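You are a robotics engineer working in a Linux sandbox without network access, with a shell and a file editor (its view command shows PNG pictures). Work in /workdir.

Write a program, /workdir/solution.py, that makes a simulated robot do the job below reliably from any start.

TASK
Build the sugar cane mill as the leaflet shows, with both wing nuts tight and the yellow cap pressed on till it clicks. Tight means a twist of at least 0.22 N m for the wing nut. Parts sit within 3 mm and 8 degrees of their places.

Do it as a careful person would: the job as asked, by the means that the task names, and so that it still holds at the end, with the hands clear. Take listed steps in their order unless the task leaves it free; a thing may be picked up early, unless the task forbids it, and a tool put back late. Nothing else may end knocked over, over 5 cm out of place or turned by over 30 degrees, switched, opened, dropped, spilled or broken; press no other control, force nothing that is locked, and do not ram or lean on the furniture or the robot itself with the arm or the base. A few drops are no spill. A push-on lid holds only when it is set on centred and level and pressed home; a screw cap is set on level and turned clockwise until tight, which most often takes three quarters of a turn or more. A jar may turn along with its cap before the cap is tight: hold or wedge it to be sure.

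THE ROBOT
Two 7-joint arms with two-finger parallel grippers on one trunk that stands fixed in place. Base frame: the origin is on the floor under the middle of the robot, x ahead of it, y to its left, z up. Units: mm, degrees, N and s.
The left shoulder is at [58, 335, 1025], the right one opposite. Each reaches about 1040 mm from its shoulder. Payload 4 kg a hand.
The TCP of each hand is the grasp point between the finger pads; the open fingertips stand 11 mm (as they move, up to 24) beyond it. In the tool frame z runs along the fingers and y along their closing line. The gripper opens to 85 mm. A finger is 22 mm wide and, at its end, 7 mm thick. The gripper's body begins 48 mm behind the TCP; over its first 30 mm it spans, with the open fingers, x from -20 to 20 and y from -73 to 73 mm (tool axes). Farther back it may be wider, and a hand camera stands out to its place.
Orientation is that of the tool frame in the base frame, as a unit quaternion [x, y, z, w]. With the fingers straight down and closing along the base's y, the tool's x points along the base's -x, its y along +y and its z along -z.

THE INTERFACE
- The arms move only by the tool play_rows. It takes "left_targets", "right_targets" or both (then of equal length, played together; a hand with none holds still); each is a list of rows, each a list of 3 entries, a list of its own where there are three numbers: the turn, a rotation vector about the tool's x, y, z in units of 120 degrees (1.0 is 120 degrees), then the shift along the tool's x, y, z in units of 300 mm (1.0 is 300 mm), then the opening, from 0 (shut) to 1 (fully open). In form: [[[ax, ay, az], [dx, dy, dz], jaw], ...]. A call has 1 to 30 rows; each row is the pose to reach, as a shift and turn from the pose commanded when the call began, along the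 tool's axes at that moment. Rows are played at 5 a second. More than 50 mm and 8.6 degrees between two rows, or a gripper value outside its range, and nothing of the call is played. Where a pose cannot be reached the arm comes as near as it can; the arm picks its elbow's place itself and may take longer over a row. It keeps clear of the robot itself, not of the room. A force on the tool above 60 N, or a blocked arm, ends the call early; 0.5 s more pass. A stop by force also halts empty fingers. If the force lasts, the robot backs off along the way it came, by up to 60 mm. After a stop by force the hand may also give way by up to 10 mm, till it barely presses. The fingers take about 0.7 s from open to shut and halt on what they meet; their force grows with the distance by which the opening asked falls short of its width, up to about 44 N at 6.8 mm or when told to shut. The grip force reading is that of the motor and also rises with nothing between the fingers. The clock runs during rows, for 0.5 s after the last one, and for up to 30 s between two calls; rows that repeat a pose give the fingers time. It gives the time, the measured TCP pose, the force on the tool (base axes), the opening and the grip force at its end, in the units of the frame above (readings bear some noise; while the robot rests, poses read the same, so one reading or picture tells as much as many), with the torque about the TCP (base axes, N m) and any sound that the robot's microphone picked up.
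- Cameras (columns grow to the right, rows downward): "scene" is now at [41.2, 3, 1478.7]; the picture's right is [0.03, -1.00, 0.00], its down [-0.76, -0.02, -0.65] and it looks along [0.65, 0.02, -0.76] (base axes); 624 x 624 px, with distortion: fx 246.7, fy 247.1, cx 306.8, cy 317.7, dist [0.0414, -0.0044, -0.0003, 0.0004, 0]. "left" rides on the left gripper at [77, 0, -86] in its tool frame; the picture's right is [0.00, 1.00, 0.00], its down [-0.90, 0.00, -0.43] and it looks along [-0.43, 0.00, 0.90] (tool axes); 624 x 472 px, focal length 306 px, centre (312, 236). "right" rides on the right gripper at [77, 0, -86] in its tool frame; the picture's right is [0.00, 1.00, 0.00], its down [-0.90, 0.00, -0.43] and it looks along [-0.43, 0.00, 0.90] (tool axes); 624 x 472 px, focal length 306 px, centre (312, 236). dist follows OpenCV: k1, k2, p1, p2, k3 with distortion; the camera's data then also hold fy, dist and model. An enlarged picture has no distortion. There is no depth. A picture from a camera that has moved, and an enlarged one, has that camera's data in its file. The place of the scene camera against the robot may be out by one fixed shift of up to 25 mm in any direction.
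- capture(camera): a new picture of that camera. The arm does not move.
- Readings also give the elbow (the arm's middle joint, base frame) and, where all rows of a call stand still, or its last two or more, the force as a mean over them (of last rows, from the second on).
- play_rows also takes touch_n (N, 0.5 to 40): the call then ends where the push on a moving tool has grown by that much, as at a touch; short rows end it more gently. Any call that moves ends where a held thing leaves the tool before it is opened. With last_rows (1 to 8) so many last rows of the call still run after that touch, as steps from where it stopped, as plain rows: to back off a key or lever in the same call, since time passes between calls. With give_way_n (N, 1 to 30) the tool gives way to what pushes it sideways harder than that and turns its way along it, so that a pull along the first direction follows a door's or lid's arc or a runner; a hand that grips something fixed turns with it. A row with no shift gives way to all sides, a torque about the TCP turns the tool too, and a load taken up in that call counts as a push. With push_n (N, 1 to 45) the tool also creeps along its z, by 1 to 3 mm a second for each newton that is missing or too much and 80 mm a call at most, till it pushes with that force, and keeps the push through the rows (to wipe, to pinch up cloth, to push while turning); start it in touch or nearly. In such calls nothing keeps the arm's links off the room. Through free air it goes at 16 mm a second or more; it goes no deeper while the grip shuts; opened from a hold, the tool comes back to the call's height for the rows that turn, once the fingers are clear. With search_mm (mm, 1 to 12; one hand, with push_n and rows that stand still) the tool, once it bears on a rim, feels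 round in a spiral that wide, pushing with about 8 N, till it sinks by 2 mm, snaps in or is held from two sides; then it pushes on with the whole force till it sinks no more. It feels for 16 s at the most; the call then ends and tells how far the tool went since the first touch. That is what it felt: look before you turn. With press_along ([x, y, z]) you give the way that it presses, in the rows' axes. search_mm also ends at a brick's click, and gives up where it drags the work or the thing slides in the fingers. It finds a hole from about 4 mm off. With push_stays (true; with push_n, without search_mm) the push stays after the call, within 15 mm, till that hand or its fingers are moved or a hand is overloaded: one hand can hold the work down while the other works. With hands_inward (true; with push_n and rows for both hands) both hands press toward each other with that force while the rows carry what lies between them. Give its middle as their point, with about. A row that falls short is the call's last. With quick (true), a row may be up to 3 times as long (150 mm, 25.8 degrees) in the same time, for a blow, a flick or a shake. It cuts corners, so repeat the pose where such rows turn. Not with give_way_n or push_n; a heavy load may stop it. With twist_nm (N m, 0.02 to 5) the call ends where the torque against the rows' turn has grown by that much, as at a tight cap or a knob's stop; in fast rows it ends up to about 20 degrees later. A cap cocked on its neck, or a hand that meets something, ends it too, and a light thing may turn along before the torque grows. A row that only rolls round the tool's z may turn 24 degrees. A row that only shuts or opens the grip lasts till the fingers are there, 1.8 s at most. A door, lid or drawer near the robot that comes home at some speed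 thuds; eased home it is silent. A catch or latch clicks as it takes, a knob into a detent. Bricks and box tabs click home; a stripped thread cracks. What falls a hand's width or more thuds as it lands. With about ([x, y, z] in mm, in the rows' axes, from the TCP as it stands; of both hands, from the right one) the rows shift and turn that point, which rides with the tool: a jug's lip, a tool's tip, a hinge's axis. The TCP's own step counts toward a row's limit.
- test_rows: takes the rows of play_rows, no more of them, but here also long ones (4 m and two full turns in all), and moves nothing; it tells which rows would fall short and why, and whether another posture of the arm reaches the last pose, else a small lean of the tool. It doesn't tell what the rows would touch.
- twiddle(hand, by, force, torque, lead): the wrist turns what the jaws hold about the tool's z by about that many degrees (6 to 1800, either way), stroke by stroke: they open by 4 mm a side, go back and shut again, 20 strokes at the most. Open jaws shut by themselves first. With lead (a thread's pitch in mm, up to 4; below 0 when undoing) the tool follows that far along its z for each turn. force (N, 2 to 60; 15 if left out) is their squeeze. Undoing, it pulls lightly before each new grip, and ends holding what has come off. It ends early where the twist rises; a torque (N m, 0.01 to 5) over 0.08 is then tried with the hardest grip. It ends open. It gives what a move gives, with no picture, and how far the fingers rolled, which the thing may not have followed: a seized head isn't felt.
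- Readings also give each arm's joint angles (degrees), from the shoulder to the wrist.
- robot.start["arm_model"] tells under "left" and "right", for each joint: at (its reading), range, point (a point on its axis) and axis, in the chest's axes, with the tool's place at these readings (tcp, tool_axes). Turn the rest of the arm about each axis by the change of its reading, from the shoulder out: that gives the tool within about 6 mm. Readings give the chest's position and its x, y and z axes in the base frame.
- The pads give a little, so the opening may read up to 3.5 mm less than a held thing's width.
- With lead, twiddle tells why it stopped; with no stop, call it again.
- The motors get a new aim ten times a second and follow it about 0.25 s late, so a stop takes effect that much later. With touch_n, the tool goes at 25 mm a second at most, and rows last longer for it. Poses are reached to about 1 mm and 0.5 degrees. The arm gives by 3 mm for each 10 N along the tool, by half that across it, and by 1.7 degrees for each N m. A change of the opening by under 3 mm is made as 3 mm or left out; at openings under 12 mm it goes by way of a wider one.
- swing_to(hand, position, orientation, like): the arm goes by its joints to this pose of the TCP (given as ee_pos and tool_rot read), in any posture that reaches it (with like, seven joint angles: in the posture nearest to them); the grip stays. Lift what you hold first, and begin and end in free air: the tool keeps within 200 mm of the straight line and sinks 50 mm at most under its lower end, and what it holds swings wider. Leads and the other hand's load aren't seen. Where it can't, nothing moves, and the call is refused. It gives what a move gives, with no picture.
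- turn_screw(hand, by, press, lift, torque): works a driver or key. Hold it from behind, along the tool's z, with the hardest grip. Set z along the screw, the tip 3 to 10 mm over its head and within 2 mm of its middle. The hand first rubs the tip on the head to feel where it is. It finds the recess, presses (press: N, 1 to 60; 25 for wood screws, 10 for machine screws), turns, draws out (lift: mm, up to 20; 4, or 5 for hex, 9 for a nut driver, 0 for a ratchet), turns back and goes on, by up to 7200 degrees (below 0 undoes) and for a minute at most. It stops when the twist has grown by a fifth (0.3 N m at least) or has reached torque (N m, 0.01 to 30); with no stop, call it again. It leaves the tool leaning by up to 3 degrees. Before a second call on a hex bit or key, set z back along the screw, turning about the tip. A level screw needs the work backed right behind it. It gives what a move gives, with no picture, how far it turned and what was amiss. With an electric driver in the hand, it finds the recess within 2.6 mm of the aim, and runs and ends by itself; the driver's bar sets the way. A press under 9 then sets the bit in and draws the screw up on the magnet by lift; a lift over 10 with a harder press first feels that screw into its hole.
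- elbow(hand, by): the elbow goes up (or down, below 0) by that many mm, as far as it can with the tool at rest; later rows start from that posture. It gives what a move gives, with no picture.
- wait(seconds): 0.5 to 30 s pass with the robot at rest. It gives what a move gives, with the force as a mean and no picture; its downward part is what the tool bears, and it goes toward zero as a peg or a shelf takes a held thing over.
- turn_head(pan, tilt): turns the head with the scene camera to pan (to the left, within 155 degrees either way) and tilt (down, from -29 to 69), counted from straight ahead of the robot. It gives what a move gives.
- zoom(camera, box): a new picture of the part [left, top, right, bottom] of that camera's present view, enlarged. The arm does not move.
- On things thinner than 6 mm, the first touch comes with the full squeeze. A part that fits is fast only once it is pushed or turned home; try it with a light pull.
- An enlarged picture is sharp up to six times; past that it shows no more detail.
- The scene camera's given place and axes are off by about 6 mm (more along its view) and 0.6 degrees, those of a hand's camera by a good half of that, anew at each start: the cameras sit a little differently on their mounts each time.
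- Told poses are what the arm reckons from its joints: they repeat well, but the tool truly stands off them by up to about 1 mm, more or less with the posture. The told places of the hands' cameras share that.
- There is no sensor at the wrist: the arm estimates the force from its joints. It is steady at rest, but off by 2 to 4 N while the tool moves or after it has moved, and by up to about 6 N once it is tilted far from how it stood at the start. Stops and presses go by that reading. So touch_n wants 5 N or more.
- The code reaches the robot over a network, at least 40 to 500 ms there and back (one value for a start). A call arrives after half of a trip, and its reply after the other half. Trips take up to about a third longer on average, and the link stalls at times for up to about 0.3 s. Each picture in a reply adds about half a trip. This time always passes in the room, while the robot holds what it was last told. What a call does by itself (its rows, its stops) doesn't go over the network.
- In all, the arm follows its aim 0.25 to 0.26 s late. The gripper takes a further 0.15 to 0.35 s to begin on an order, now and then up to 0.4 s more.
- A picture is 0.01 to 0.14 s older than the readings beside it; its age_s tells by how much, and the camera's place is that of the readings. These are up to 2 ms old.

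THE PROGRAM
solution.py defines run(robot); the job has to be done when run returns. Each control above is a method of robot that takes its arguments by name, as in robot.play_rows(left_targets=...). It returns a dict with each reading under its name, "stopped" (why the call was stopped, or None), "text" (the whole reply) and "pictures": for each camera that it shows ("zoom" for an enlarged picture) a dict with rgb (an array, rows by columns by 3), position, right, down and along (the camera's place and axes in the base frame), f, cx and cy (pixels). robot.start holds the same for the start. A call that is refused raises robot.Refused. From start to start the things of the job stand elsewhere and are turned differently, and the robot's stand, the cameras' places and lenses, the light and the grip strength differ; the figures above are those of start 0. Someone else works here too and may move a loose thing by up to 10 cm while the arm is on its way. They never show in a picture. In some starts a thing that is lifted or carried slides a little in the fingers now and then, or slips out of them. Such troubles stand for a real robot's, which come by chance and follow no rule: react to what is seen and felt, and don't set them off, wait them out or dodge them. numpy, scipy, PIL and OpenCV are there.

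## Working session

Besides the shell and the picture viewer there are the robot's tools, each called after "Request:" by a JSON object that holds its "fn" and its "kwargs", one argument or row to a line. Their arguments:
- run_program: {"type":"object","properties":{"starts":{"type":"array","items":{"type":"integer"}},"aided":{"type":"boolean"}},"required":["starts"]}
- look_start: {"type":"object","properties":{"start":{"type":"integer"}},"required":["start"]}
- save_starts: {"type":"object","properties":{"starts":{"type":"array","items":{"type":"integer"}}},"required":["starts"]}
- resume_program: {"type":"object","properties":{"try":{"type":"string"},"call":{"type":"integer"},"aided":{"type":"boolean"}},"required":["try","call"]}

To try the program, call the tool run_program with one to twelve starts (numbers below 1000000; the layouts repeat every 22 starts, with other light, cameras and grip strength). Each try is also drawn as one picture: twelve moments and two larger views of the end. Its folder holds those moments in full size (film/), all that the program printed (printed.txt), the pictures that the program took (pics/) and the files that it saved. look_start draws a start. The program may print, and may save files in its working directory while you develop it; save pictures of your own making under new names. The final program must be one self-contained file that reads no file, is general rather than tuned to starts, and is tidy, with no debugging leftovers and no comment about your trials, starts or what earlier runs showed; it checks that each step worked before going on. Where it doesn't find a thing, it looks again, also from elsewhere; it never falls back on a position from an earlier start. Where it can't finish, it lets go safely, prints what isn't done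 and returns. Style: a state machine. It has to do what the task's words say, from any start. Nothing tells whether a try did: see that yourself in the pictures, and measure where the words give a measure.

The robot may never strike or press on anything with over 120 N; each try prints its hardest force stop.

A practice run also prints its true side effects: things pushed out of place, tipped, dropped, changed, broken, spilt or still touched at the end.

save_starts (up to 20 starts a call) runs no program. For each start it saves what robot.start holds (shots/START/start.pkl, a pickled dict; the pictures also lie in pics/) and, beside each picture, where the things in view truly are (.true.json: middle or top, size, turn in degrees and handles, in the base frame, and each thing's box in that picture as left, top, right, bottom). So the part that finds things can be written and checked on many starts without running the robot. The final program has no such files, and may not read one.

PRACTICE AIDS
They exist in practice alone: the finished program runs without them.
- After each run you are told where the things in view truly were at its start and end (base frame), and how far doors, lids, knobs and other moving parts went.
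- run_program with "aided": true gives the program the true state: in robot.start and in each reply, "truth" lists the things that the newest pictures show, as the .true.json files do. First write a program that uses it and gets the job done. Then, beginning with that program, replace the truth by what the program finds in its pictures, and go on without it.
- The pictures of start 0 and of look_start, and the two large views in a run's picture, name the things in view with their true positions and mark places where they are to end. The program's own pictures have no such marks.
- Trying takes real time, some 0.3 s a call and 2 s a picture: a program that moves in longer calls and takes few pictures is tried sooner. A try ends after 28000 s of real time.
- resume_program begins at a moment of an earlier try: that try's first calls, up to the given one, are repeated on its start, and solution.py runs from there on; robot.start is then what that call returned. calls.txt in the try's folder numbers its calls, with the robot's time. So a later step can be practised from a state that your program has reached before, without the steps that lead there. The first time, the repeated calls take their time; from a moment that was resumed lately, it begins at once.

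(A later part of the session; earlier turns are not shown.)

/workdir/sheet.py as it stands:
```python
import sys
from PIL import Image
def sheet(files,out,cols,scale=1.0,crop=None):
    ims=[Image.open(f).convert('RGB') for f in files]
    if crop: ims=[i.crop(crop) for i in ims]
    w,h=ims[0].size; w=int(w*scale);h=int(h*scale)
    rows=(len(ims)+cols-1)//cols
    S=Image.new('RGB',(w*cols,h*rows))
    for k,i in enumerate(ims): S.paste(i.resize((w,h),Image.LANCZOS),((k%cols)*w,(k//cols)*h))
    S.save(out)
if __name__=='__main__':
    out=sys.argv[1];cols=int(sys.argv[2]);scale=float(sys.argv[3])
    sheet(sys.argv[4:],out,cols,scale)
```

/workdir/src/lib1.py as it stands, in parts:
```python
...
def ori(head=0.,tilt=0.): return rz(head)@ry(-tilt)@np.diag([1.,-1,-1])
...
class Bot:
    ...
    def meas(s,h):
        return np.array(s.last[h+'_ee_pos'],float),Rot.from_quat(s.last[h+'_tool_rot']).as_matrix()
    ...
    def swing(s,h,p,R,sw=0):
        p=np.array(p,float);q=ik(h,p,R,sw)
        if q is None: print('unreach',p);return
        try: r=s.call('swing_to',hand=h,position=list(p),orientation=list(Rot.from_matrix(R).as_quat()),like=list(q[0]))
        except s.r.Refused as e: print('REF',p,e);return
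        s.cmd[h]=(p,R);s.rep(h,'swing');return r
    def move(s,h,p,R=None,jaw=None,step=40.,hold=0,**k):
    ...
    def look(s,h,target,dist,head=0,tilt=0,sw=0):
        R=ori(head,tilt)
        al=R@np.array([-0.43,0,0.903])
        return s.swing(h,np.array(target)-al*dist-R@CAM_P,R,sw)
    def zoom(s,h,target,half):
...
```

```bash
cd /workdir; cut -c1-260 runs/004_start0/printed.txt | grep -v '^left_\|^right_\|^chest' | head -24; ls runs/004_start0; python3 - <<'E'
import pickle,numpy as np
from scipy.spatial.transform import Rotation as Rot
np.set_printoptions(precision=2,suppress=True,linewidth=200)
L=pickle.load(open('/workdir/runs/004_start0/log.pkl','rb'))
for n,k,r,last in L:
    if n=='zoom':
        h=k['camera'];c=r['pictures']['zoom'];R=Rot.from_quat(last[h+'_tool_rot']).as_matrix()
        print(h,R.T@(c['position']-last[h+'_ee_pos']),(R.T@c['along'])*100,(R.T@c['right'])*100,c['f'],list(r.keys())[:4])
E
python3 sheet.py v/a.png 3 1.0 runs/004_start0/pics/0{20,21,23,24,29,30,42,43,39}_zoom.png || ls runs/004_start0/pics
```

```text
27.457363162281244 (array([-19.3 ,  22.41, -64.72,  85.1 ,  20.23,  85.23, 134.72]), array([ 211.38,  382.31, 1413.83])) [-16.2, 23.1, -60.7, 83.7, 20.1, 84.8, 135.7]
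-29.635284525242135 (array([-32.76,  21.43, -76.02,  88.96,  20.82,  85.75, 136.18]), array([ 189.29, -412.49, 1416.51])) [-28.8, 22.2, -71.2, 87.4, 21.0, 85.4, 137.3]
swing right [ 500. -250. 1000.] err [-0.1  0.1  0.1] [-0.23 -0.23  0.  ] sw -2 [  9  21  -1  89   1  70 -11] F [0.4, -0.2, 1.6] w 85.3 t 8.3 
time: 8.3
head pan, tilt: [1.8, 49.7]
wait right [ 500. -250. 1000.] err [-0.1  0.1  0.1] [-0.23 -0.23  0.  ] sw -2 [  9  21  -1  89   1  70 -11] F [0.4, -0.1, 1.6] w 85.3 t 10.1 
wait right [ 500. -250. 1000.] err [-0.1  0.1  0.1] [-0.23 -0.23  0.  ] sw -2 [  9  21  -1  89   1  70 -11] F [0.4, -0.2, 1.6] w 85.3 t 13.9 
move right [ 500. -250.  900.] err [-0.5  0.4 -0.6] [-0.34 -0.11 -0.11] sw -2 [ 10  28  -1  99   1  53 -11] F [-0.1, 1.8, 0.3] w 85.3 t 15.3 
move right [ 500. -250.  800.] err [-0.6  0.3 -0.1] [-0.34 -0.11 -0.11] sw -2 [ 10  37  -1 105   1  37 -12] F [0.9, 0.3, 2.0] w 85.3 t 16.7 
move right [ 650. -250.  850.] err [0.2 0.  0.1] [-0.23 -0.23  0.  ] sw -2 [ 7 48 -1 69  1 63 -8] F [0.6, 0.4, 0.9] w 85.3 t 18.7 
move right [ 500. -250. 1000.] err [-0.3 -0.2  0.1] [-0.23 -0.23  0.  ] sw -2 [  9  21  -2  89   1  70 -11] F [1.5, 0.5, 1.6] w 85.3 t 21.7 
move right [ 600. -100.  950.] err [-0.2 -0.9 -0.3] [-0.11 -0.11  0.  ] sw -3 [ 22  42  -2  62   2  76 -24] F [0.9, 0.2, -0.9] w 85.3 t 24.3 
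move right [ 500. -250. 1000.] err [ 0.8  0.5 -0.4] [-0.11 -0.11  0.  ] sw -2 [  9  21  -2  89   1  70 -11] F [3.3, 0.9, 0.8] w 85.3 t 26.8 
move right [ 500.5 -250.  1000. ] err [ 0.3  0.4 -0.2] [-0.11 -0.11  0.  ] sw -2 [  9  21  -2  89   1  70 -11] F [3.3, 0.8, 0.8] w 85.3 t 28.1 
move right [ 501. -250. 1000.] err [ 0.6  0.4 -0.3] [-0.11 -0.11  0.  ] sw -2 [  9  21  -2  89   1  70 -11] F [2.3, -0.2, 0.8] w 85.3 t 29.3 
move right [ 501.  -250.3 1000. ] err [ 0.6  0.7 -0.2] [-0.11 -0.11  0.  ] sw -2 [  9  21  -2  89   1  70 -11] F [2.3, -0.1, 0.8] w 85.3 t 30.6 
move right [ 501.  -250.3 1000.3] err [ 0.6  0.7 -0.5] [-0.11 -0.11  0.  ] sw -2 [  9  21  -2  89   1  70 -11] F [2.2, -0.2, 0.8] w 85.3 t 31.8 
move right [ 500. -250. 1000.] err [ 0.7 -0.1  0. ] [0.1  0.06 0.1 ] sw -8 [  0  22 -14  88   6  70  45] F [-0.4, 1.2, 1.7] w 85.3 t 34.2 
move right [ 500. -250. 1000.] err [ 0.3 -0.2 -0.2] [ 0.2  -0.18  0.16] sw -2 [ 11   7  -4 114  11  35 -22] F [-0.6, 1.9, 1.4] w 85.3 t 37.5 
swing left [ 450.  400. 1000.] err [-0.2  0.5 -0.5] [-0.11  0.    0.23] sw 2 [-11  15  -1  98   0  67  10] F [-1.1, -2.6, 1.4] w 85.3 t 44.8 
swing right [663.99  25.   939.55] err [ 0.51  0.   -1.15] [ 0.14  0.18 -0.09] sw 8 [ 43  45  13  65   6  50 -38] F [-0.9, -0.5, -0.3] w 85.3 t 48.0 
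swing right [671.43   5.22 969.56] err [ 0.17 -0.52 -0.26] [-0.12  0.23  0.15] sw 6 [ 32  40  12  68 -18  50  25] F [0.6, 0.5, 1.1] w 85.3 t 53.3 
swing right [695.81  27.23 942.06] err [0.09 0.47 0.84] [-0.21  0.12  0.05] sw 3 [ 27  58   8  33 -17  79  48] F [2.9, 0.1, 0.6] w 85.3 t 57.5 
swing right [615.98  25.   925.07] err [-0.28  0.5   0.33] [-0.15  0.23  0.07] sw 9 [ 54  38  16  91  39  28 -76] F [-1.5, 0.0, 1.2] w 85.3 t 65.8 
calls.txt
film
film.png
log.pkl
pics
printed.txt
solution.py
right [ 78.1    0.18 -87.39] [-43.07  -0.22  90.25] [ -0.15 100.     0.18] 503.8 ['stopped', 'text', '1.65 times; it has an f, cx and cy of its own', 'pictures']
right [ 78.09   0.28 -87.61] [-43.07  -0.24  90.25] [ -0.15 100.     0.2 ] 1085.1 ['stopped', 'text', '3.55 times; it has an f, cx and cy of its own', 'pictures']
right [ 78.23   0.41 -86.71] [-43.04  -0.2   90.26] [ -0.21 100.     0.12] 555.8 ['stopped', 'text', '1.82 times; it has an f, cx and cy of its own', 'pictures']
right [ 78.17   0.49 -86.74] [-43.04  -0.2   90.26] [ -0.23 100.     0.11] 1197.3 ['stopped', 'text', '3.91 times; it has an f, cx and cy of its own', 'pictures']
right [ 77.31   0.9  -86.56] [-42.95  -0.12  90.31] [ -0.21 100.     0.03] 507.2 ['stopped', 'text', '1.66 times; it has an f, cx and cy of its own', 'pictures']
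right [ 77.28   0.9  -86.46] [-42.95  -0.12  90.31] [ -0.21 100.     0.04] 1092.5 ['stopped', 'text', '3.57 times; it has an f, cx and cy of its own', 'pictures']
right [ 78.02   0.   -86.24] [-43.09  -0.12  90.24] [ -0.06 100.     0.09] 506.3 ['stopped', 'text', '1.65 times; it has an f, cx and cy of its own', 'pictures']
right [ 78.1    0.   -86.18] [-43.09  -0.11  90.23] [ -0.05 100.     0.08] 1090.2 ['stopped', 'text', '3.56 times; it has an f, cx and cy of its own', 'pictures']
right [ 77.37  -1.   -87.72] [-43.13   0.01  90.22] [  0.09 100.     0.03] 505.4 ['stopped', 'text', '1.65 times; it has an f, cx and cy of its own', 'pictures']
right [ 77.54  -0.99 -87.77] [-43.12  -0.    90.23] [  0.09 100.     0.04] 1088.6 ['stopped', 'text', '3.56 times; it has an f, cx and cy of its own', 'pictures']
left [ 77.48  -0.41 -87.01] [-43.2    0.11  90.19] [ -0.09 100.    -0.16] 504.3 ['stopped', 'text', '1.65 times; it has an f, cx and cy of its own', 'pictures']
left [ 77.53  -0.51 -87.1 ] [-43.19   0.13  90.19] [ -0.07 100.    -0.18] 1086.1 ['stopped', 'text', '3.55 times; it has an f, cx and cy of its own', 'pictures']
left [ 76.81  -0.3  -85.66] [-43.19   0.02  90.2 ] [ -0.05 100.    -0.05] 557.1 ['stopped', 'text', '1.82 times; it has an f, cx and cy of its own', 'pictures']
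left [ 76.76  -0.16 -85.58] [-43.2    0.03  90.19] [ -0.05 100.    -0.05] 1199.6 ['stopped', 'text', '3.92 times; it has an f, cx and cy of its own', 'pictures']
left [ 76.62  -0.48 -86.25] [-42.95   0.11  90.3 ] [ -0.07 100.    -0.15] 506.0 ['stopped', 'text', '1.65 times; it has an f, cx and cy of its own', 'pictures']
left [ 76.73  -0.35 -86.43] [-42.94   0.09  90.31] [ -0.05 100.    -0.12] 1090.0 ['stopped', 'text', '3.56 times; it has an f, cx and cy of its own', 'pictures']
left [ 76.92  -0.59 -85.57] [-43.14   0.04  90.22] [ -0.06 100.    -0.07] 505.4 ['stopped', 'text', '1.65 times; it has an f, cx and cy of its own', 'pictures']
left [ 76.98  -0.63 -85.5 ] [-43.13   0.03  90.23] [ -0.05 100.    -0.06] 1088.6 ['stopped', 'text', '3.56 times; it has an f, cx and cy of its own', 'pictures']
left [ 77.19  -0.4  -85.56] [-43.19  -0.12  90.19] [  0.02 100.01   0.13] 506.4 ['stopped', 'text', '1.65 times; it has an f, cx and cy of its own', 'pictures']
left [ 77.23  -0.4  -85.66] [-43.19  -0.1   90.19] [  0.03 100.     0.12] 1090.6 ['stopped', 'text', '3.56 times; it has an f, cx and cy of its own', 'pictures']
000_left.json
000_left.png
000_right.json
000_right.png
000_scene.json
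000_scene.png
024_zoom.json
024_zoom.png
025_zoom.json
025_zoom.png
028_zoom.json
028_zoom.png
029_zoom.json
029_zoom.png
031_zoom.json
031_zoom.png
032_zoom.json
032_zoom.png
035_zoom.json
035_zoom.png
036_zoom.json
036_zoom.png
039_zoom.json
039_zoom.png
040_zoom.json
040_zoom.png
044_zoom.json
044_zoom.png
045_zoom.json
045_zoom.png
048_zoom.json
048_zoom.png
049_zoom.json
049_zoom.png
051_zoom.json
051_zoom.png
052_zoom.json
052_zoom.png
055_zoom.json
055_zoom.png
056_zoom.json
056_zoom.png
059_zoom.json
059_zoom.png
060_zoom.json
060_zoom.pngTraceback (most recent call last):
  File "/workdir/sheet.py", line 13, in <module>
    sheet(sys.argv[4:],out,cols,scale)
    ~~~~~^^^^^^^^^^^^^^^^^^^^^^^^^^^^^
  File "/workdir/sheet.py", line 4, in sheet
    ims=[Image.open(f).convert('RGB') for f in files]
         ~~~~~~~~~~^^^
    fp = builtins.open(filename, "rb")
FileNotFoundError: [Errno 2] No such file or directory: 'runs/004_start0/pics/020_zoom.png'
```

```bash
cd /workdir; python3 sheet.py v/a.png 3 1.0 runs/004_start0/pics/0{24,25,31,48,49,55}_zoom.png
```

```text
(no output)
```

View /workdir/v/a.png

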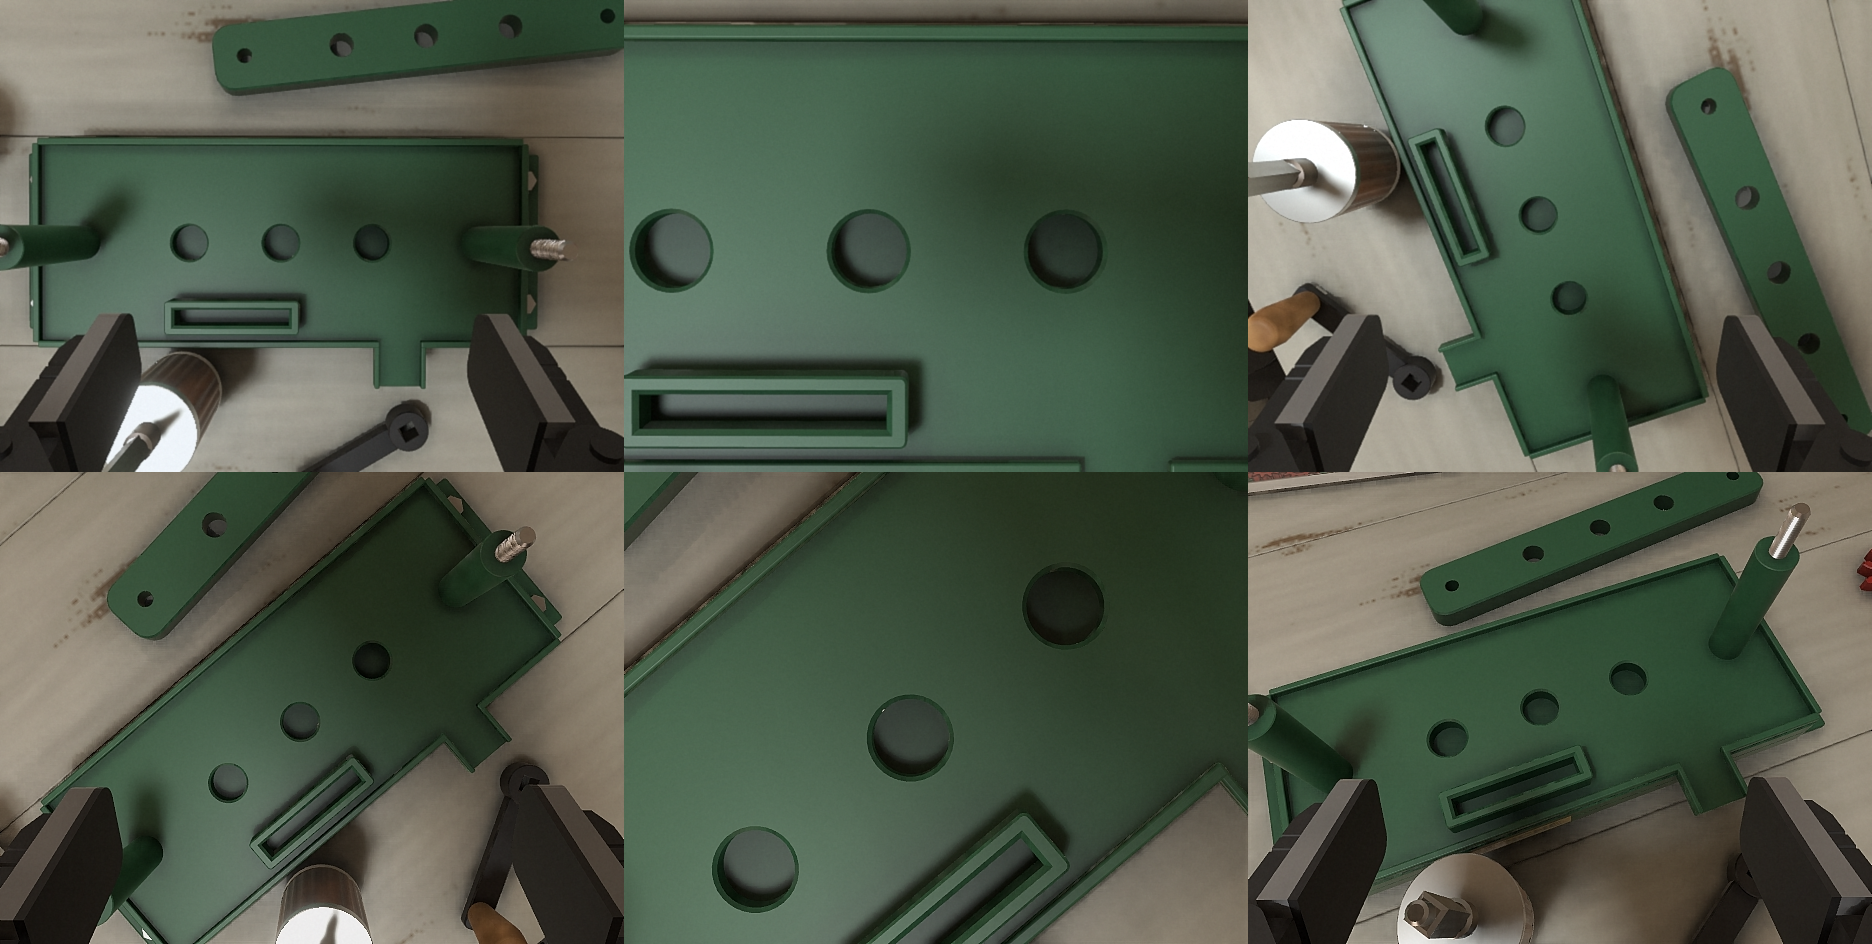

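```bash
cd /workdir; cat src/lib1.py > solution.py; cat >> solution.py <<'E'
def tip(w): return 11+np.sqrt(57.5**2-(37-(85.4-w)/2)**2)-44
def run(robot):
    b=Bot(robot)
    b.swing('right',[480,-250,1000],ori(0,0));b.swing('left',[450,350,1000],ori(0,0))
    items=[('right','bush',[610,-342],732,30,0,10,25),('right','gear',[614,-231],734,25,6,10,35),('right','cap',[767,-401],728,24,0,10,22),
           ('right','crank',[547+0.5*42.5,-4-0.866*42.5],724,26,120-180,-10,70),
           ('left','nut',[519,221],724,18,-19,-10,25),('left','long',[595,104],838,9,127-90,50,85),('left','short',[746,256],826,9,-5,45,70),('left','guide',[598,285],775,8,2,20,50)]
    for h,name,xy,zt,w,head,below,half in items:
        o='left' if h=='right' else 'right';sg=1 if o=='left' else -1
        print('=====',name)
        R=ori(head,0);g=np.array([xy[0],xy[1],zt+tip(w)])
        b.swing(o,[430,sg*380,1000],ori(0,0))
        b.swing(h,g+[0,0,120] if name not in('long','short') else g+[0,0,70],R)
        b.move(h,b.cmd[h][0],jaw=(w+25)/85)
        b.zoom(h,[xy[0],xy[1],zt],half)
        b.move(h,g,step=25,hold=1)
        b.move(h,g,jaw=0.)
        b.zoom(h,[xy[0],xy[1],zt],half)
        b.move(h,[g[0],g[1],1000 if name!='cap' else 900])
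        P=np.array([470,0,1030.]);b.swing(h,P,ori(90*sg if name not in ('crank','nut','guide') else 0,0))
        c=P-[0,0,tip(w)+(below if below>15 else 0)]
        if name=='crank': c=c+[-40,0,30]
        d=max(260,half*3.5)
        if b.look(o,c,d,90*sg,-64.5): 
            b.zoom(o,c,half)
            if name in('long','short'):
                b.zoom(o,P-[0,0,tip(w)],35); b.zoom(o,P-[0,0,tip(w)+95],35)
            if name in('bush','gear'): b.zoom(o,P-[0,0,-50],110)
            b.move(h,P,ori(0 if name not in('crank','nut','guide') else 90*sg,0));b.zoom(o,c,half)
            if name in('bush','gear'): b.zoom(o,P-[0,0,-50],110)
            b.move(h,P,ori(90*sg,0));b.move(h,P+[0,sg*10,0],ori(90*sg,55));b.zoom(o,P+[0,sg*30,-20],half*1.2)
            b.move(h,P,ori(90*sg,0))
        b.swing(o,[430,sg*380,1000],ori(0,0))
        b.swing(h,[g[0],g[1],1000 if name!='cap' else 900],R)
        b.move(h,g+[0,0,25]);b.move(h,g-[0,0,3],touch_n=6,step=5);b.move(h,b.meas(h)[0],jaw=(w+25)/85);b.move(h,g+[0,0,70],step=20)
        b.move(h,[g[0]-50,g[1],980])
E
```

```text
(no output)
```

Request:
{"fn": "run_program", "kwargs": {
  "starts": [0],
  "aided": true
}}

```text
start 0: the program ran to its end; ended at 428 s after 200 calls; force stops 0; side effects: trapiche bush1 on the floor; picture: runs/005_start0/film.png
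truly, at the start (base frame, mm): brass bush middle [860.0, 272.0, 729.0], turned -77.0 degrees; short roller middle [746.0, 256.0, 782.0], turned -95.0 degrees; red gear wheel middle [614.0, -231.0, 731.0], turned -84.0 degrees; brass bush middle [610.0, -342.0, 729.0], turned -159.0 degrees; long drive roller middle [595.0, 104.0, 796.0], turned 127.0 degrees; red gear wheel middle [880.0, -323.0, 731.0], turned 120.0 degrees; brass bush middle [572.0, -468.0, 729.0], turned 114.0 degrees; short roller middle [742.0, 492.0, 782.0], turned 63.0 degrees; red gear wheel middle [711.0, -241.0, 731.0], turned 140.0 degrees; cane guide middle [598.0, 285.0, 759.0], turned 2.0 degrees; top beam middle [821.0, -51.0, 728.0], turned 96.0 degrees; mill crank middle [547.0, -4.0, 755.0], turned 120.0 degrees; wing nut middle [675.0, 332.0, 730.0], turned -90.0 degrees; wing nut middle [519.0, 221.0, 730.0], turned -19.0 degrees; yellow shaft cap middle [767.0, -401.0, 728.0], turned -95.0 degrees
truly, at the end (base frame, mm): brass bush middle [860.0, 272.0, 729.0], turned -77.0 degrees; short roller middle [817.0, 280.0, 745.0], turned 53.0 degrees; red gear wheel middle [614.0, -232.0, 731.0], turned -83.0 degrees; brass bush middle [-3254.0, 1952.0, 10.0], turned -165.0 degrees; long drive roller middle [595.0, 244.0, 745.0], turned 90.0 degrees; red gear wheel middle [880.0, -323.0, 731.0], turned 120.0 degrees; brass bush middle [572.0, -468.0, 729.0], turned 114.0 degrees; short roller middle [742.0, 492.0, 782.0], turned 63.0 degrees; red gear wheel middle [711.0, -241.0, 731.0], turned 140.0 degrees; cane guide middle [597.0, 285.0, 759.0], turned 2.0 degrees; top beam middle [821.0, -51.0, 728.0], turned 96.0 degrees; mill crank middle [547.0, -3.0, 755.0], turned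 120.0 degrees; wing nut middle [675.0, 332.0, 730.0], turned -90.0 degrees; wing nut middle [521.0, 230.0, 732.0], turned 70.0 degrees; yellow shaft cap middle [767.0, -401.0, 728.0], turned -5.0 degrees; wooden roller holder middle [593.0, 395.0, 731.0], turned -88.0 degrees
5.   919.47] err [-0.1  -0.1  -0.07] [-0.11 -0.12 -0.17] sw 1 [ 5 37  1 78 -1 65 -6] F [-1.0, -1.3, 2.6] w 34.1 t 387.4 
move left [598.   285.   799.47] err [ 0.2  -0.1   0.03] [-0.11 -0.12 -0.17] sw 1 [ 5 46  1 85 -1 49 -6] F [-0.8, -1.8, 0.7] w 34.1 t 390.0 
move left [598.   285.   799.47] err [ 0.1  -0.1   0.33] [-0.11 -0.12 -0.17] sw 1 [ 5 46  1 85 -1 49 -6] F [-0.8, -1.9, 0.6] w 8.1 t 391.6 
move left [ 598.  285. 1000.] err [-0.4  0.1  0.5] [-0.11 -0.   -0.17] sw 1 [ 5 33  1 69 -1 78 -6] F [0.7, -0.6, 1.6] w 8.1 t 394.1 
swing left [ 470.    0. 1030.] err [-0.6  0.  -0.2] [-0.11  0.23 -0.23] sw 2 [ 38  31   0  68   0  82 -38] F [-0.8, -1.0, 1.0] w 8.1 t 396.7 
swing right [ 470.   -149.27 1018.17] err [ 0.3   0.57 -0.27] [-0.15 -0.2   0.16] sw -2 [-14  30  -1 108 -63  79 -41] F [-1.4, 0.4, -0.4] w 50.7 t 400.9 
move left [ 470.    0. 1030.] err [-0.3 -0.5 -0.3] [0.08 0.08 0.08] sw 15 [ 28  33 -21  67  11  82  43] F [0.8, -0.5, 1.1] w 8.1 t 404.6 
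move left [ 470.    0. 1030.] err [-0.3 -0.3  0. ] [0.16 0.   0.16] sw 14 [ 28  32 -20  67  11  82  43] F [0.9, -0.5, 1.1] w 8.1 t 406.1 
move left [ 470.  -10. 1030.] err [-0.1 -0.4 -0.2] [-0.09 -0.14  0.07] sw 31 [-23  35 -53 104 -40  39 100] F [-1.7, -3.9, -0.2] w 8.1 t 408.4 
move left [ 470.    0. 1030.] err [-0.3  0.2  0.8] [ 0.   -0.16  0.16] sw 14 [ 28  32 -20  67  11  82  43] F [0.6, -2.7, 1.9] w 8.1 t 411.1 
swing right [ 430. -380. 1000.] err [-0.1  0.1 -0.4] [ 0.   -0.11  0.23] sw -1 [ -8  12   0 102   0  66   8] F [0.7, 1.3, 0.2] w 50.7 t 415.3 
swing left [ 598.  285. 1000.] err [ 0.1  0.7 -0.1] [-0.11 -0.23 -0.05] sw 1 [ 5 33  1 69 -1 78 -6] F [0.5, -1.2, 2.0] w 8.1 t 418.8 
move left [598.   285.   824.47] err [-0.5   0.4   0.53] [-0.11 -0.35 -0.17] sw 1 [ 5 44  1 84 -1 52 -6] F [1.0, -2.5, 2.1] w 8.1 t 420.6 
move left [598.   285.   796.47] err [0.6  0.4  3.23] [-0.11 -0.23 -0.17] sw 1 [ 5 46  1 85 -1 49 -6] F [0.9, -0.9, 0.4] w 8.1 t 423.1 stopped in row 6 (left hand): the force on the tool changed by as much as was asked; the commanded pose now lies on the row's line, as far along as the tool got
move left [598.6 285.4 799.7] err [-0.8 -0.2  0. ] [0. 0. 0.] sw 1 [ 5 46  1 85 -1 48 -6] F [0.1, -1.2, 1.5] w 32.8 t 424.7 
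move left [598.   285.   869.47] err [-0.5  -0.1   0.93] [ 0.   -0.11  0.  ] sw 1 [ 5 40  1 82 -1 58 -6] F [-0.6, -2.7, 0.8] w 32.8 t 426.3 
move left [548. 285. 980.] err [-0.4 -0.8  0.5] [ 0.   -0.11  0.  ] sw 1 [ 6 27  1 83  0 70 -7] F [0.4, -0.6, 1.6] w 32.8 t 428.0
```

```bash
cd /workdir; d=$(ls -d runs/*|tail -1); grep -v 'swing' $d/printed.txt | sed 's/sw -\?[0-9]* \[[^]]*\]//' | cut -c1-200 | grep '====\|stop\|REF\|unreach\|w [0-9]' | awk '/====/{n=0} {n++; if(n==1||n==2||n==4||/touch|stopp|REF|unre/)print}'
```

```text
===== bush
move right [ 610.   -342.    875.74] err [-0.2   0.1  -0.34] [-0.11  0.11  0.23]  F [2.4, 0.0, 0.9] w 55.1 t 21.0 
move right [ 610.   -342.    755.74] err [-0.4  -0.1  -0.04] [-0.11  0.11  0.23]  F [-0.5, 1.0, 0.4] w 29.9 t 25.1 
move right [ 470.    0. 1030.] err [-0.2 -0.1  0.4] [ 0.    0.   -0.11]  F [0.4, -1.5, 1.2] w 0.0 t 39.6 stopped in row 12 (right hand): the held thing left the tool; the commanded pose is now the mea
===== gear
move right [ 614.  -231.   878.1] err [-0.2  0.1  0.7] [-0.23 -0.01 -0.16]  F [-0.5, 0.5, -0.9] w 50.4 t 71.3 
move right [ 614.  -231.   758.1] err [-0.1  0.2  0.3] [-0.23  0.1  -0.27]  F [0.0, 1.4, -0.3] w 26.0 t 75.6 
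move right [ 614.  -231.   755.1] err [ 0.4 -0.3  3.4] [-0.35  0.1  -0.04]  F [-0.1, -0.6, 1.6] w 26.0 t 111.8 stopped in row 6 (right hand): the force on the tool changed by as much as was asked; the
===== cap
move right [ 767.   -401.    872.15] err [ 0.1  -0.2  -0.05] [ 0.23  0.23 -0.23]  F [0.3, 0.4, 0.8] w 49.9 t 122.2 
move right [ 767.   -401.    752.15] err [-0.5   0.   -0.15] [ 0.23  0.23 -0.23]  F [-0.6, 0.5, 1.6] w 23.9 t 126.8 
unreach [ 767. -401.  900.]
===== crank
move right [568.25 -40.8  868.03] err [-0.05 -0.09 -0.43] [ 0.1  -0.06  0.1 ]  F [1.9, 0.2, -0.2] w 52.0 t 176.7 
move right [568.25 -40.8  748.03] err [0.25 0.1  0.97] [-0.11 -0.2   0.1 ]  F [1.1, -1.0, 3.2] w 26.0 t 181.0 
===== nut
move left [519.   221.   868.41] err [-0.5  -0.6   0.29] [ 0.11 -0.02 -0.  ]  F [-0.2, -2.6, -0.4] w 42.9 t 232.6 
move left [519.   221.   748.41] err [-0.1  -0.1  -0.31] [ 0.23 -0.04 -0.  ]  F [-0.2, -2.9, 2.7] w 17.9 t 237.2 
move left [519.   221.   745.41] err [-0.3   0.1   2.69] [-0.02 -0.11 -0.23]  F [-1.6, -1.0, 2.9] w 17.9 t 270.7 stopped in row 6 (left hand): the force on the tool changed by as much as was asked; th
===== long
move left [595.   104.   932.49] err [-0.2  -0.1  -0.19] [ 0.18  0.18 -0.17]  F [0.8, -2.0, 2.3] w 34.1 t 282.4 
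move left [595.   104.   862.49] err [ 0.3  -0.6   0.11] [ 0.11  0.04 -0.17]  F [-1.3, -2.6, -0.1] w 9.1 t 286.1 
move left [595.   104.   859.49] err [ 0.6  -0.1   3.11] [0.07 0.14 0.2 ]  F [0.1, -2.9, -0.4] w 9.1 t 326.4 stopped in row 6 (left hand): the force on the tool changed by as much as was asked; the co
===== short
move left [746.   256.   920.49] err [ 0.1   0.   -0.19] [-0.11  0.    0.3 ]  F [-0.1, -2.5, 1.5] w 33.5 t 336.8 
move left [746.   256.   850.49] err [ 0.1   0.5  -0.19] [-0.   -0.11 -0.16]  F [-2.7, -0.8, 0.9] w 9.1 t 340.5 
unreach [ 746.  256. 1000.]
move left [746.   256.   847.49] err [ 0.8  -0.5  12.41] [-0.16 -0.   -0.16]  F [-0.2, -2.6, 0.5] w 9.1 t 374.7 stopped in row 6 (left hand): the force on the tool changed by as much as was asked; the
===== guide
move left [598.   285.   919.47] err [-0.1  -0.1  -0.07] [-0.11 -0.12 -0.17]  F [-1.0, -1.3, 2.6] w 34.1 t 387.4 
move left [598.   285.   799.47] err [ 0.1  -0.1   0.33] [-0.11 -0.12 -0.17]  F [-0.8, -1.9, 0.6] w 8.1 t 391.6 
move left [598.   285.   796.47] err [0.6  0.4  3.23] [-0.11 -0.23 -0.17]  F [0.9, -0.9, 0.4] w 8.1 t 423.1 stopped in row 6 (left hand): the force on the tool changed by as much as was asked; the com
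```

```bash
cd /workdir; d=runs/005_start0; ls $d/pics/*zoom.png | xargs -n1 basename | tr '\n' ' '; echo; grep -A24 '== long' $d/printed.txt | cut -c1-190 | tail -8;  python3 sheet.py v/a.png 5 0.62 $(ls $d/pics/*zoom.png | head -30)
```

```text
009_zoom.png 012_zoom.png 018_zoom.png 019_zoom.png 021_zoom.png 022_zoom.png 026_zoom.png 042_zoom.png 046_zoom.png 051_zoom.png 052_zoom.png 055_zoom.png 056_zoom.png 060_zoom.png 075_zoom.png 079_zoom.png 084_zoom.png 087_zoom.png 090_zoom.png 104_zoom.png 107_zoom.png 112_zoom.png 114_zoom.png 118_zoom.png 132_zoom.png 135_zoom.png 140_zoom.png 142_zoom.png 146_zoom.png 159_zoom.png 163_zoom.png 168_zoom.png 169_zoom.png 170_zoom.png 172_zoom.png 175_zoom.png 189_zoom.png 192_zoom.png 196_zoom.png 197_zoom.png 198_zoom.png 201_zoom.png 204_zoom.png 216_zoom.png 219_zoom.png 224_zoom.png 226_zoom.png 229_zoom.png 
move left [595.6 103.9 862.6] err [ 0.1 -0.1  0.2] [0. 0. 0.] sw 1 [ 23  46   1  71   0  63 -60] F [-0.4, -2.8, 2.0] w 33.5 t 327.8 
move left [595.   104.   932.49] err [-0.4   0.4   0.71] [-0.07 -0.15 -0.  ] sw 1 [ 23  42   1  66  -1  72 -60] F [-0.6, -0.4, 1.7] w 33.5 t 329.4 
move left [545. 104. 980.] err [-1.6  0.2 -0.5] [-0.04 -0.25 -0.11] sw 1 [ 25  33   1  73   0  74 -62] F [0.4, -2.3, -0.2] w 33.5 t 330.6 
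===== short
swing right [ 430. -380. 1000.] err [ 0.3  0.2 -0.1] [ 0.23 -0.11 -0.34] sw -1 [ -9  12  -1 102   0  66   8] F [-1.9, 0.4, 1.6] w 50.7 t 331.7 
swing left [746.   256.   920.49] err [ 0.2   0.3  -0.59] [-0.22  0.12  0.3 ] sw 7 [ 6 64 -3 23  2 93 -2] F [0.0, -2.5, 1.3] w 33.5 t 335.8 
move left [746.   256.   920.49] err [ 0.1   0.   -0.19] [-0.11  0.    0.3 ] sw 7 [ 6 64 -3 23  2 93 -2] F [-0.1, -2.5, 1.5] w 33.5 t 336.8 
move left [746.   256.   850.49] err [ 0.2   0.5  -0.09] [-0.12 -0.11 -0.16] sw 3 [ 6 64  0 34  0 81 -1] F [-2.6, -0.8, 0.8] w 33.5 t 338.9 
```

View /workdir/v/a.png

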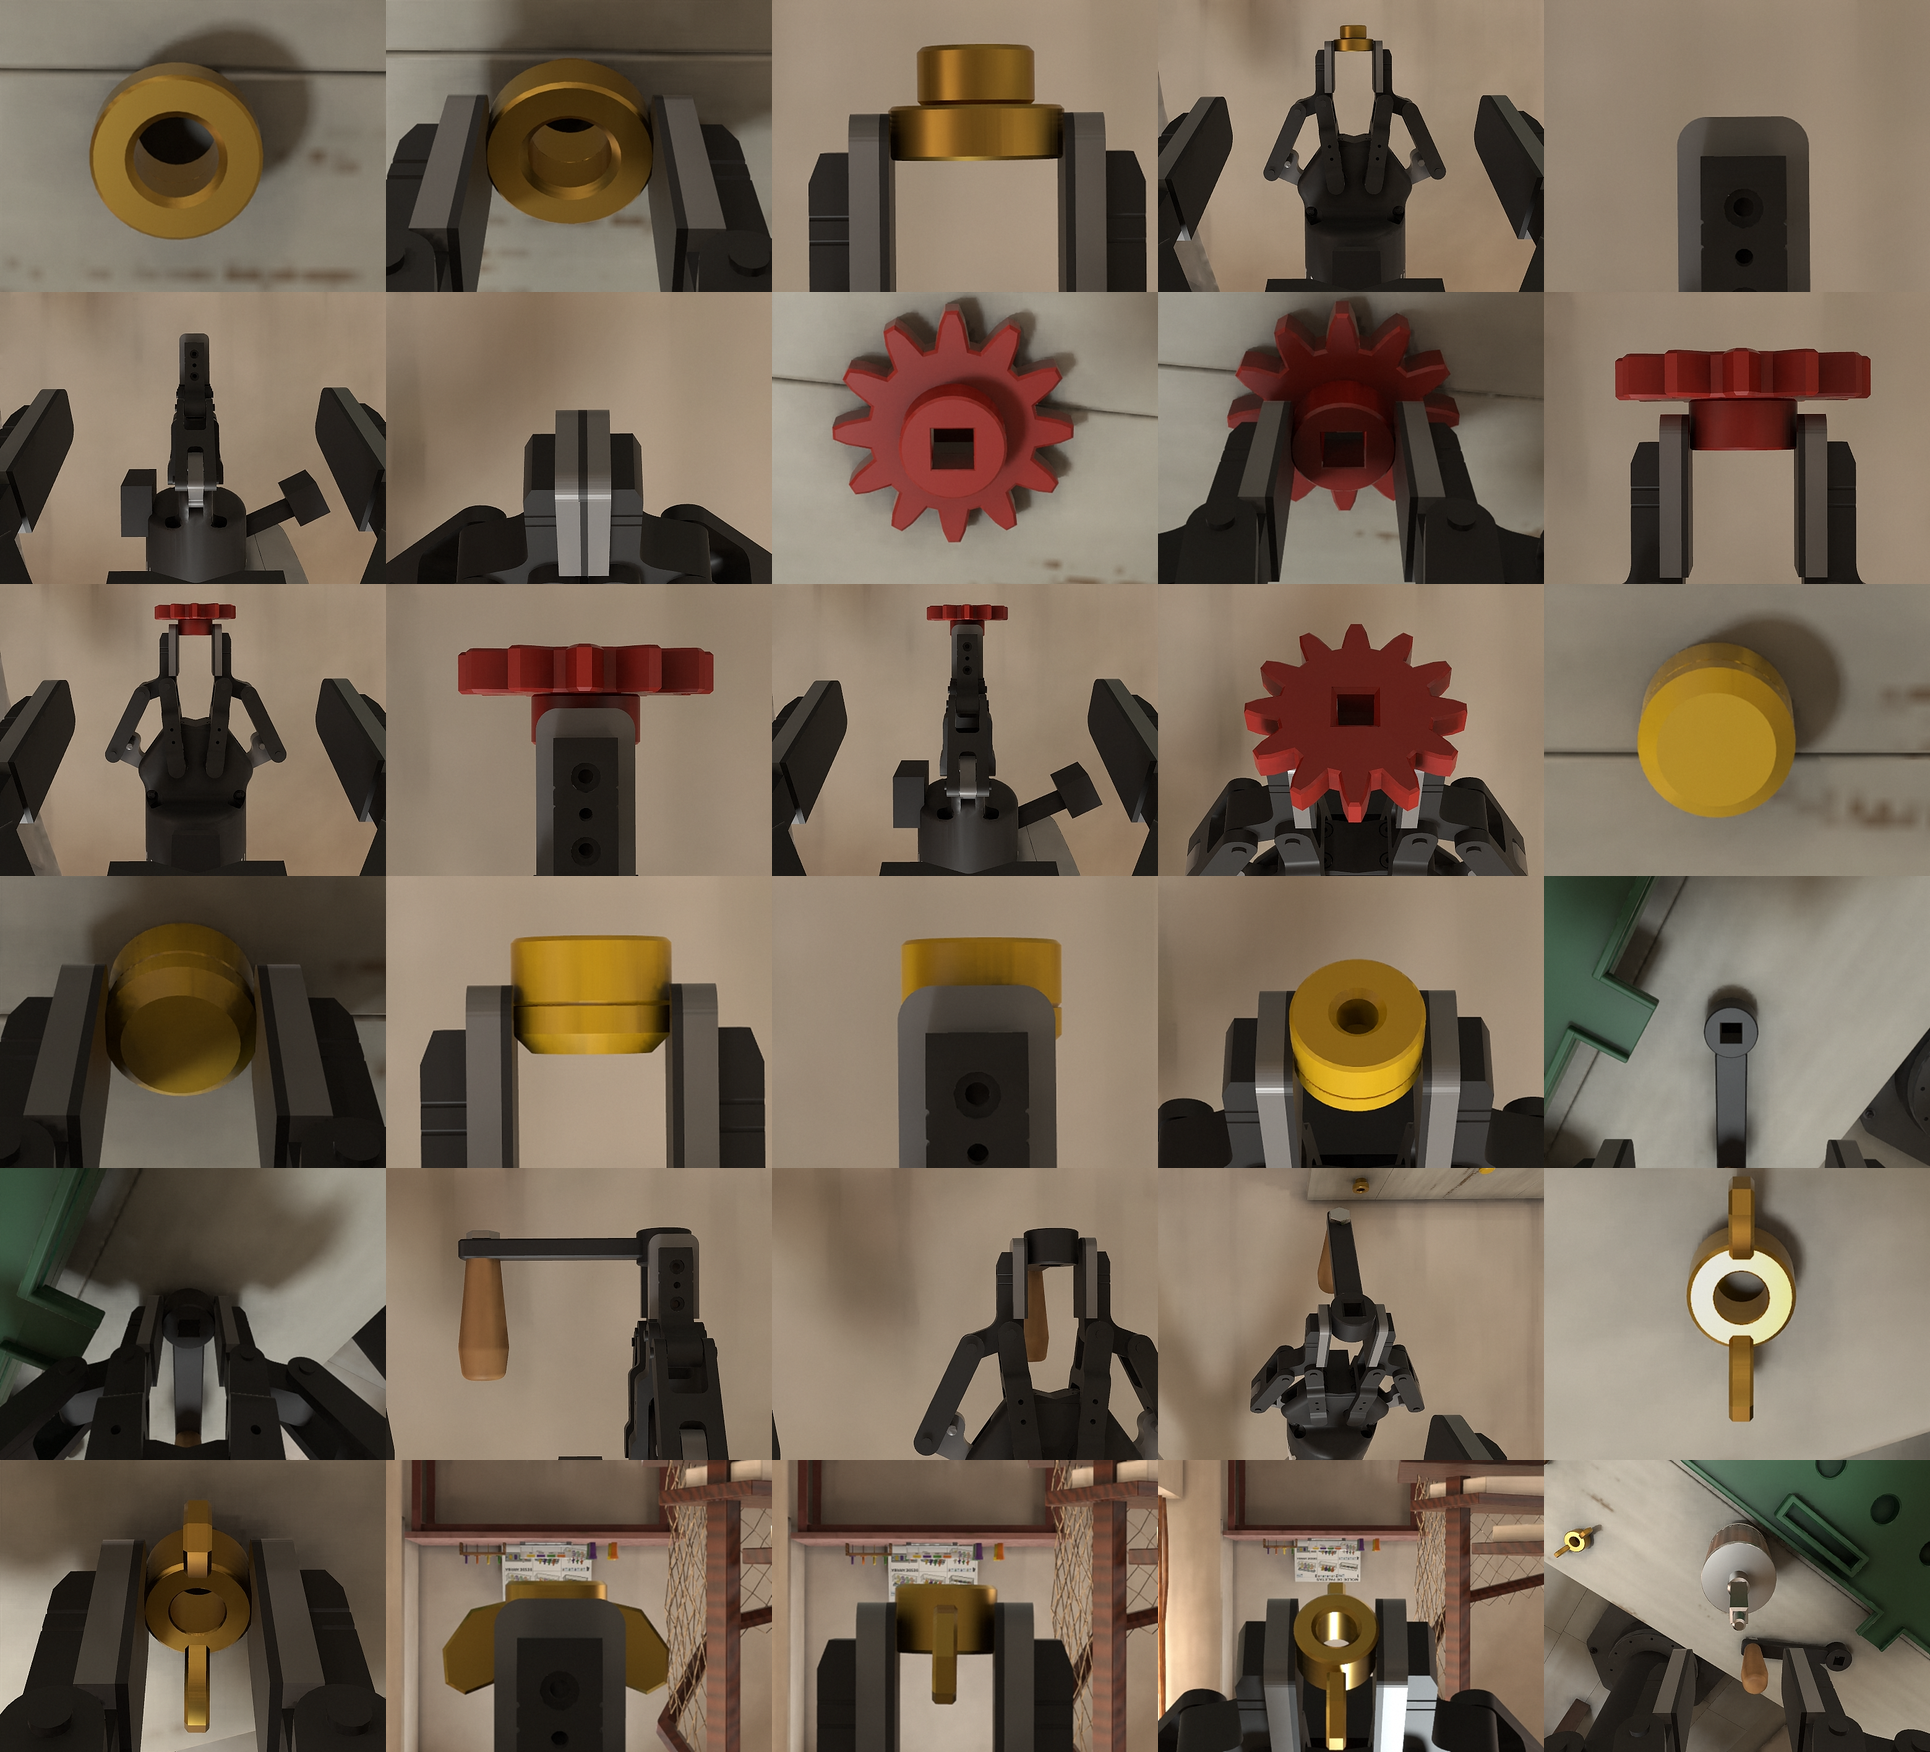

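```bash
cd /workdir; d=runs/005_start0;  python3 sheet.py v/a.png 3 1.0 $d/pics/{168,169,170,196,197,163,224,226,229}_zoom.png; grep -A12 '== bush' $d/printed.txt | cut -c1-250 | tail -5; python3 - <<'E'
import pickle
L=pickle.load(open('/workdir/runs/005_start0/log.pkl','rb'))
for i,(n,k,r,last) in enumerate(L[:18]):
    print(i,n,last['time'],last['right_grip_width'],last['right_gripper_force'],r.get('stopped'),[x for x in r.keys() if x not in L[0][2].keys()])
for i,(n,k,r,last) in enumerate(L):
    for l in r['text'].split('\n'):
        if 'sound' in l or 'heard' in l or 'thud' in l: print(i,n,last['time'],l,[x for x in r.keys() if x not in L[0][2].keys()])
E
```

```text
swing left [ 470.    149.27 1038.9 ] err [-0.    0.53 -0.2 ] [ 0.22 -0.18  0.02] sw 1 [-14  28   0 107 -62  81 -44] F [-1.4, -1.1, 1.0] w 85.3 t 35.4 
move right [ 470.    0. 1030.] err [-0.2 -0.1  0.4] [ 0.    0.   -0.11] sw 9 [ 49  31  18  68  -9  82 -32] F [0.4, -1.5, 1.2] w 0.0 t 39.6 stopped in row 12 (right hand): the held thing left the tool; the commanded pose is now the measured one
move right [ 470.    0. 1030.] err [-0.1 -0.2  0.5] [-0.16  0.    0.  ] sw -4 [37 31 -3 68  2 82 50] F [1.6, 0.1, 0.8] w 0.0 t 43.8 
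move right [ 470.   10. 1030.] err [ 0.2 -0.8 -0.2] [-0.09 -0.18 -0.  ] sw -19 [-13  30 -36 104 -52  46 110] F [-1.1, 0.9, -0.1] w 0.0 t 46.1 
move right [ 470.    0. 1030.] err [-0.1  0.2 -0.1] [-0.   -0.16 -0.08] sw -4 [37 31 -3 68  2 81 50] F [-1.2, -0.6, 0.2] w 0.0 t 48.8 
0 swing_to 8.3 85.3 0.0 None []
1 swing_to 15.9 85.3 0.0 None []
2 swing_to 17.2 85.3 0.0 None []
3 swing_to 19.3 85.3 0.0 None []
4 play_rows 21.0 55.1 0.0 None ['left_mean force', 'right_mean force', "right joints allow a turn about the tool's z of"]
5 zoom 21.0 55.1 0.0 None ['7.40 times; it has an f, cx and cy of its own']
6 play_rows 23.5 55.1 0.0 None ["right joints allow a turn about the tool's z of"]
7 play_rows 25.1 29.9 44.1 None ['left_mean force', 'right_mean force', "right joints allow a turn about the tool's z of"]
8 zoom 25.1 29.9 44.1 None ['4.07 times; it has an f, cx and cy of its own']
9 play_rows 27.8 29.9 43.8 None ["right joints allow a turn about the tool's z of"]
10 swing_to 31.2 29.9 43.8 None []
11 swing_to 35.4 29.9 43.9 None []
12 zoom 35.4 29.9 43.9 None ['8.04 times; it has an f, cx and cy of its own']
13 zoom 35.4 29.9 43.9 None ['1.83 times; it has an f, cx and cy of its own']
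14 play_rows 39.6 0.0 25.8 stopped in row 12 (right hand): the held thing left the tool; the commanded pose is now the measured one ["right joints allow a turn about the tool's z of", 'heard', 'stopped in row 12 (right hand)']
15 zoom 39.6 0.0 25.8 None ['8.04 times; it has an f, cx and cy of its own']
16 zoom 39.6 0.0 25.8 None ['1.83 times; it has an f, cx and cy of its own']
17 play_rows 43.8 0.0 25.4 None ["right joints allow a turn about the tool's z of", 'heard']
14 play_rows 39.6 heard: thud, thud, thud, thud ["right joints allow a turn about the tool's z of", 'heard', 'stopped in row 12 (right hand)']
17 play_rows 43.8 heard: thud, thud ["right joints allow a turn about the tool's z of", 'heard']
```

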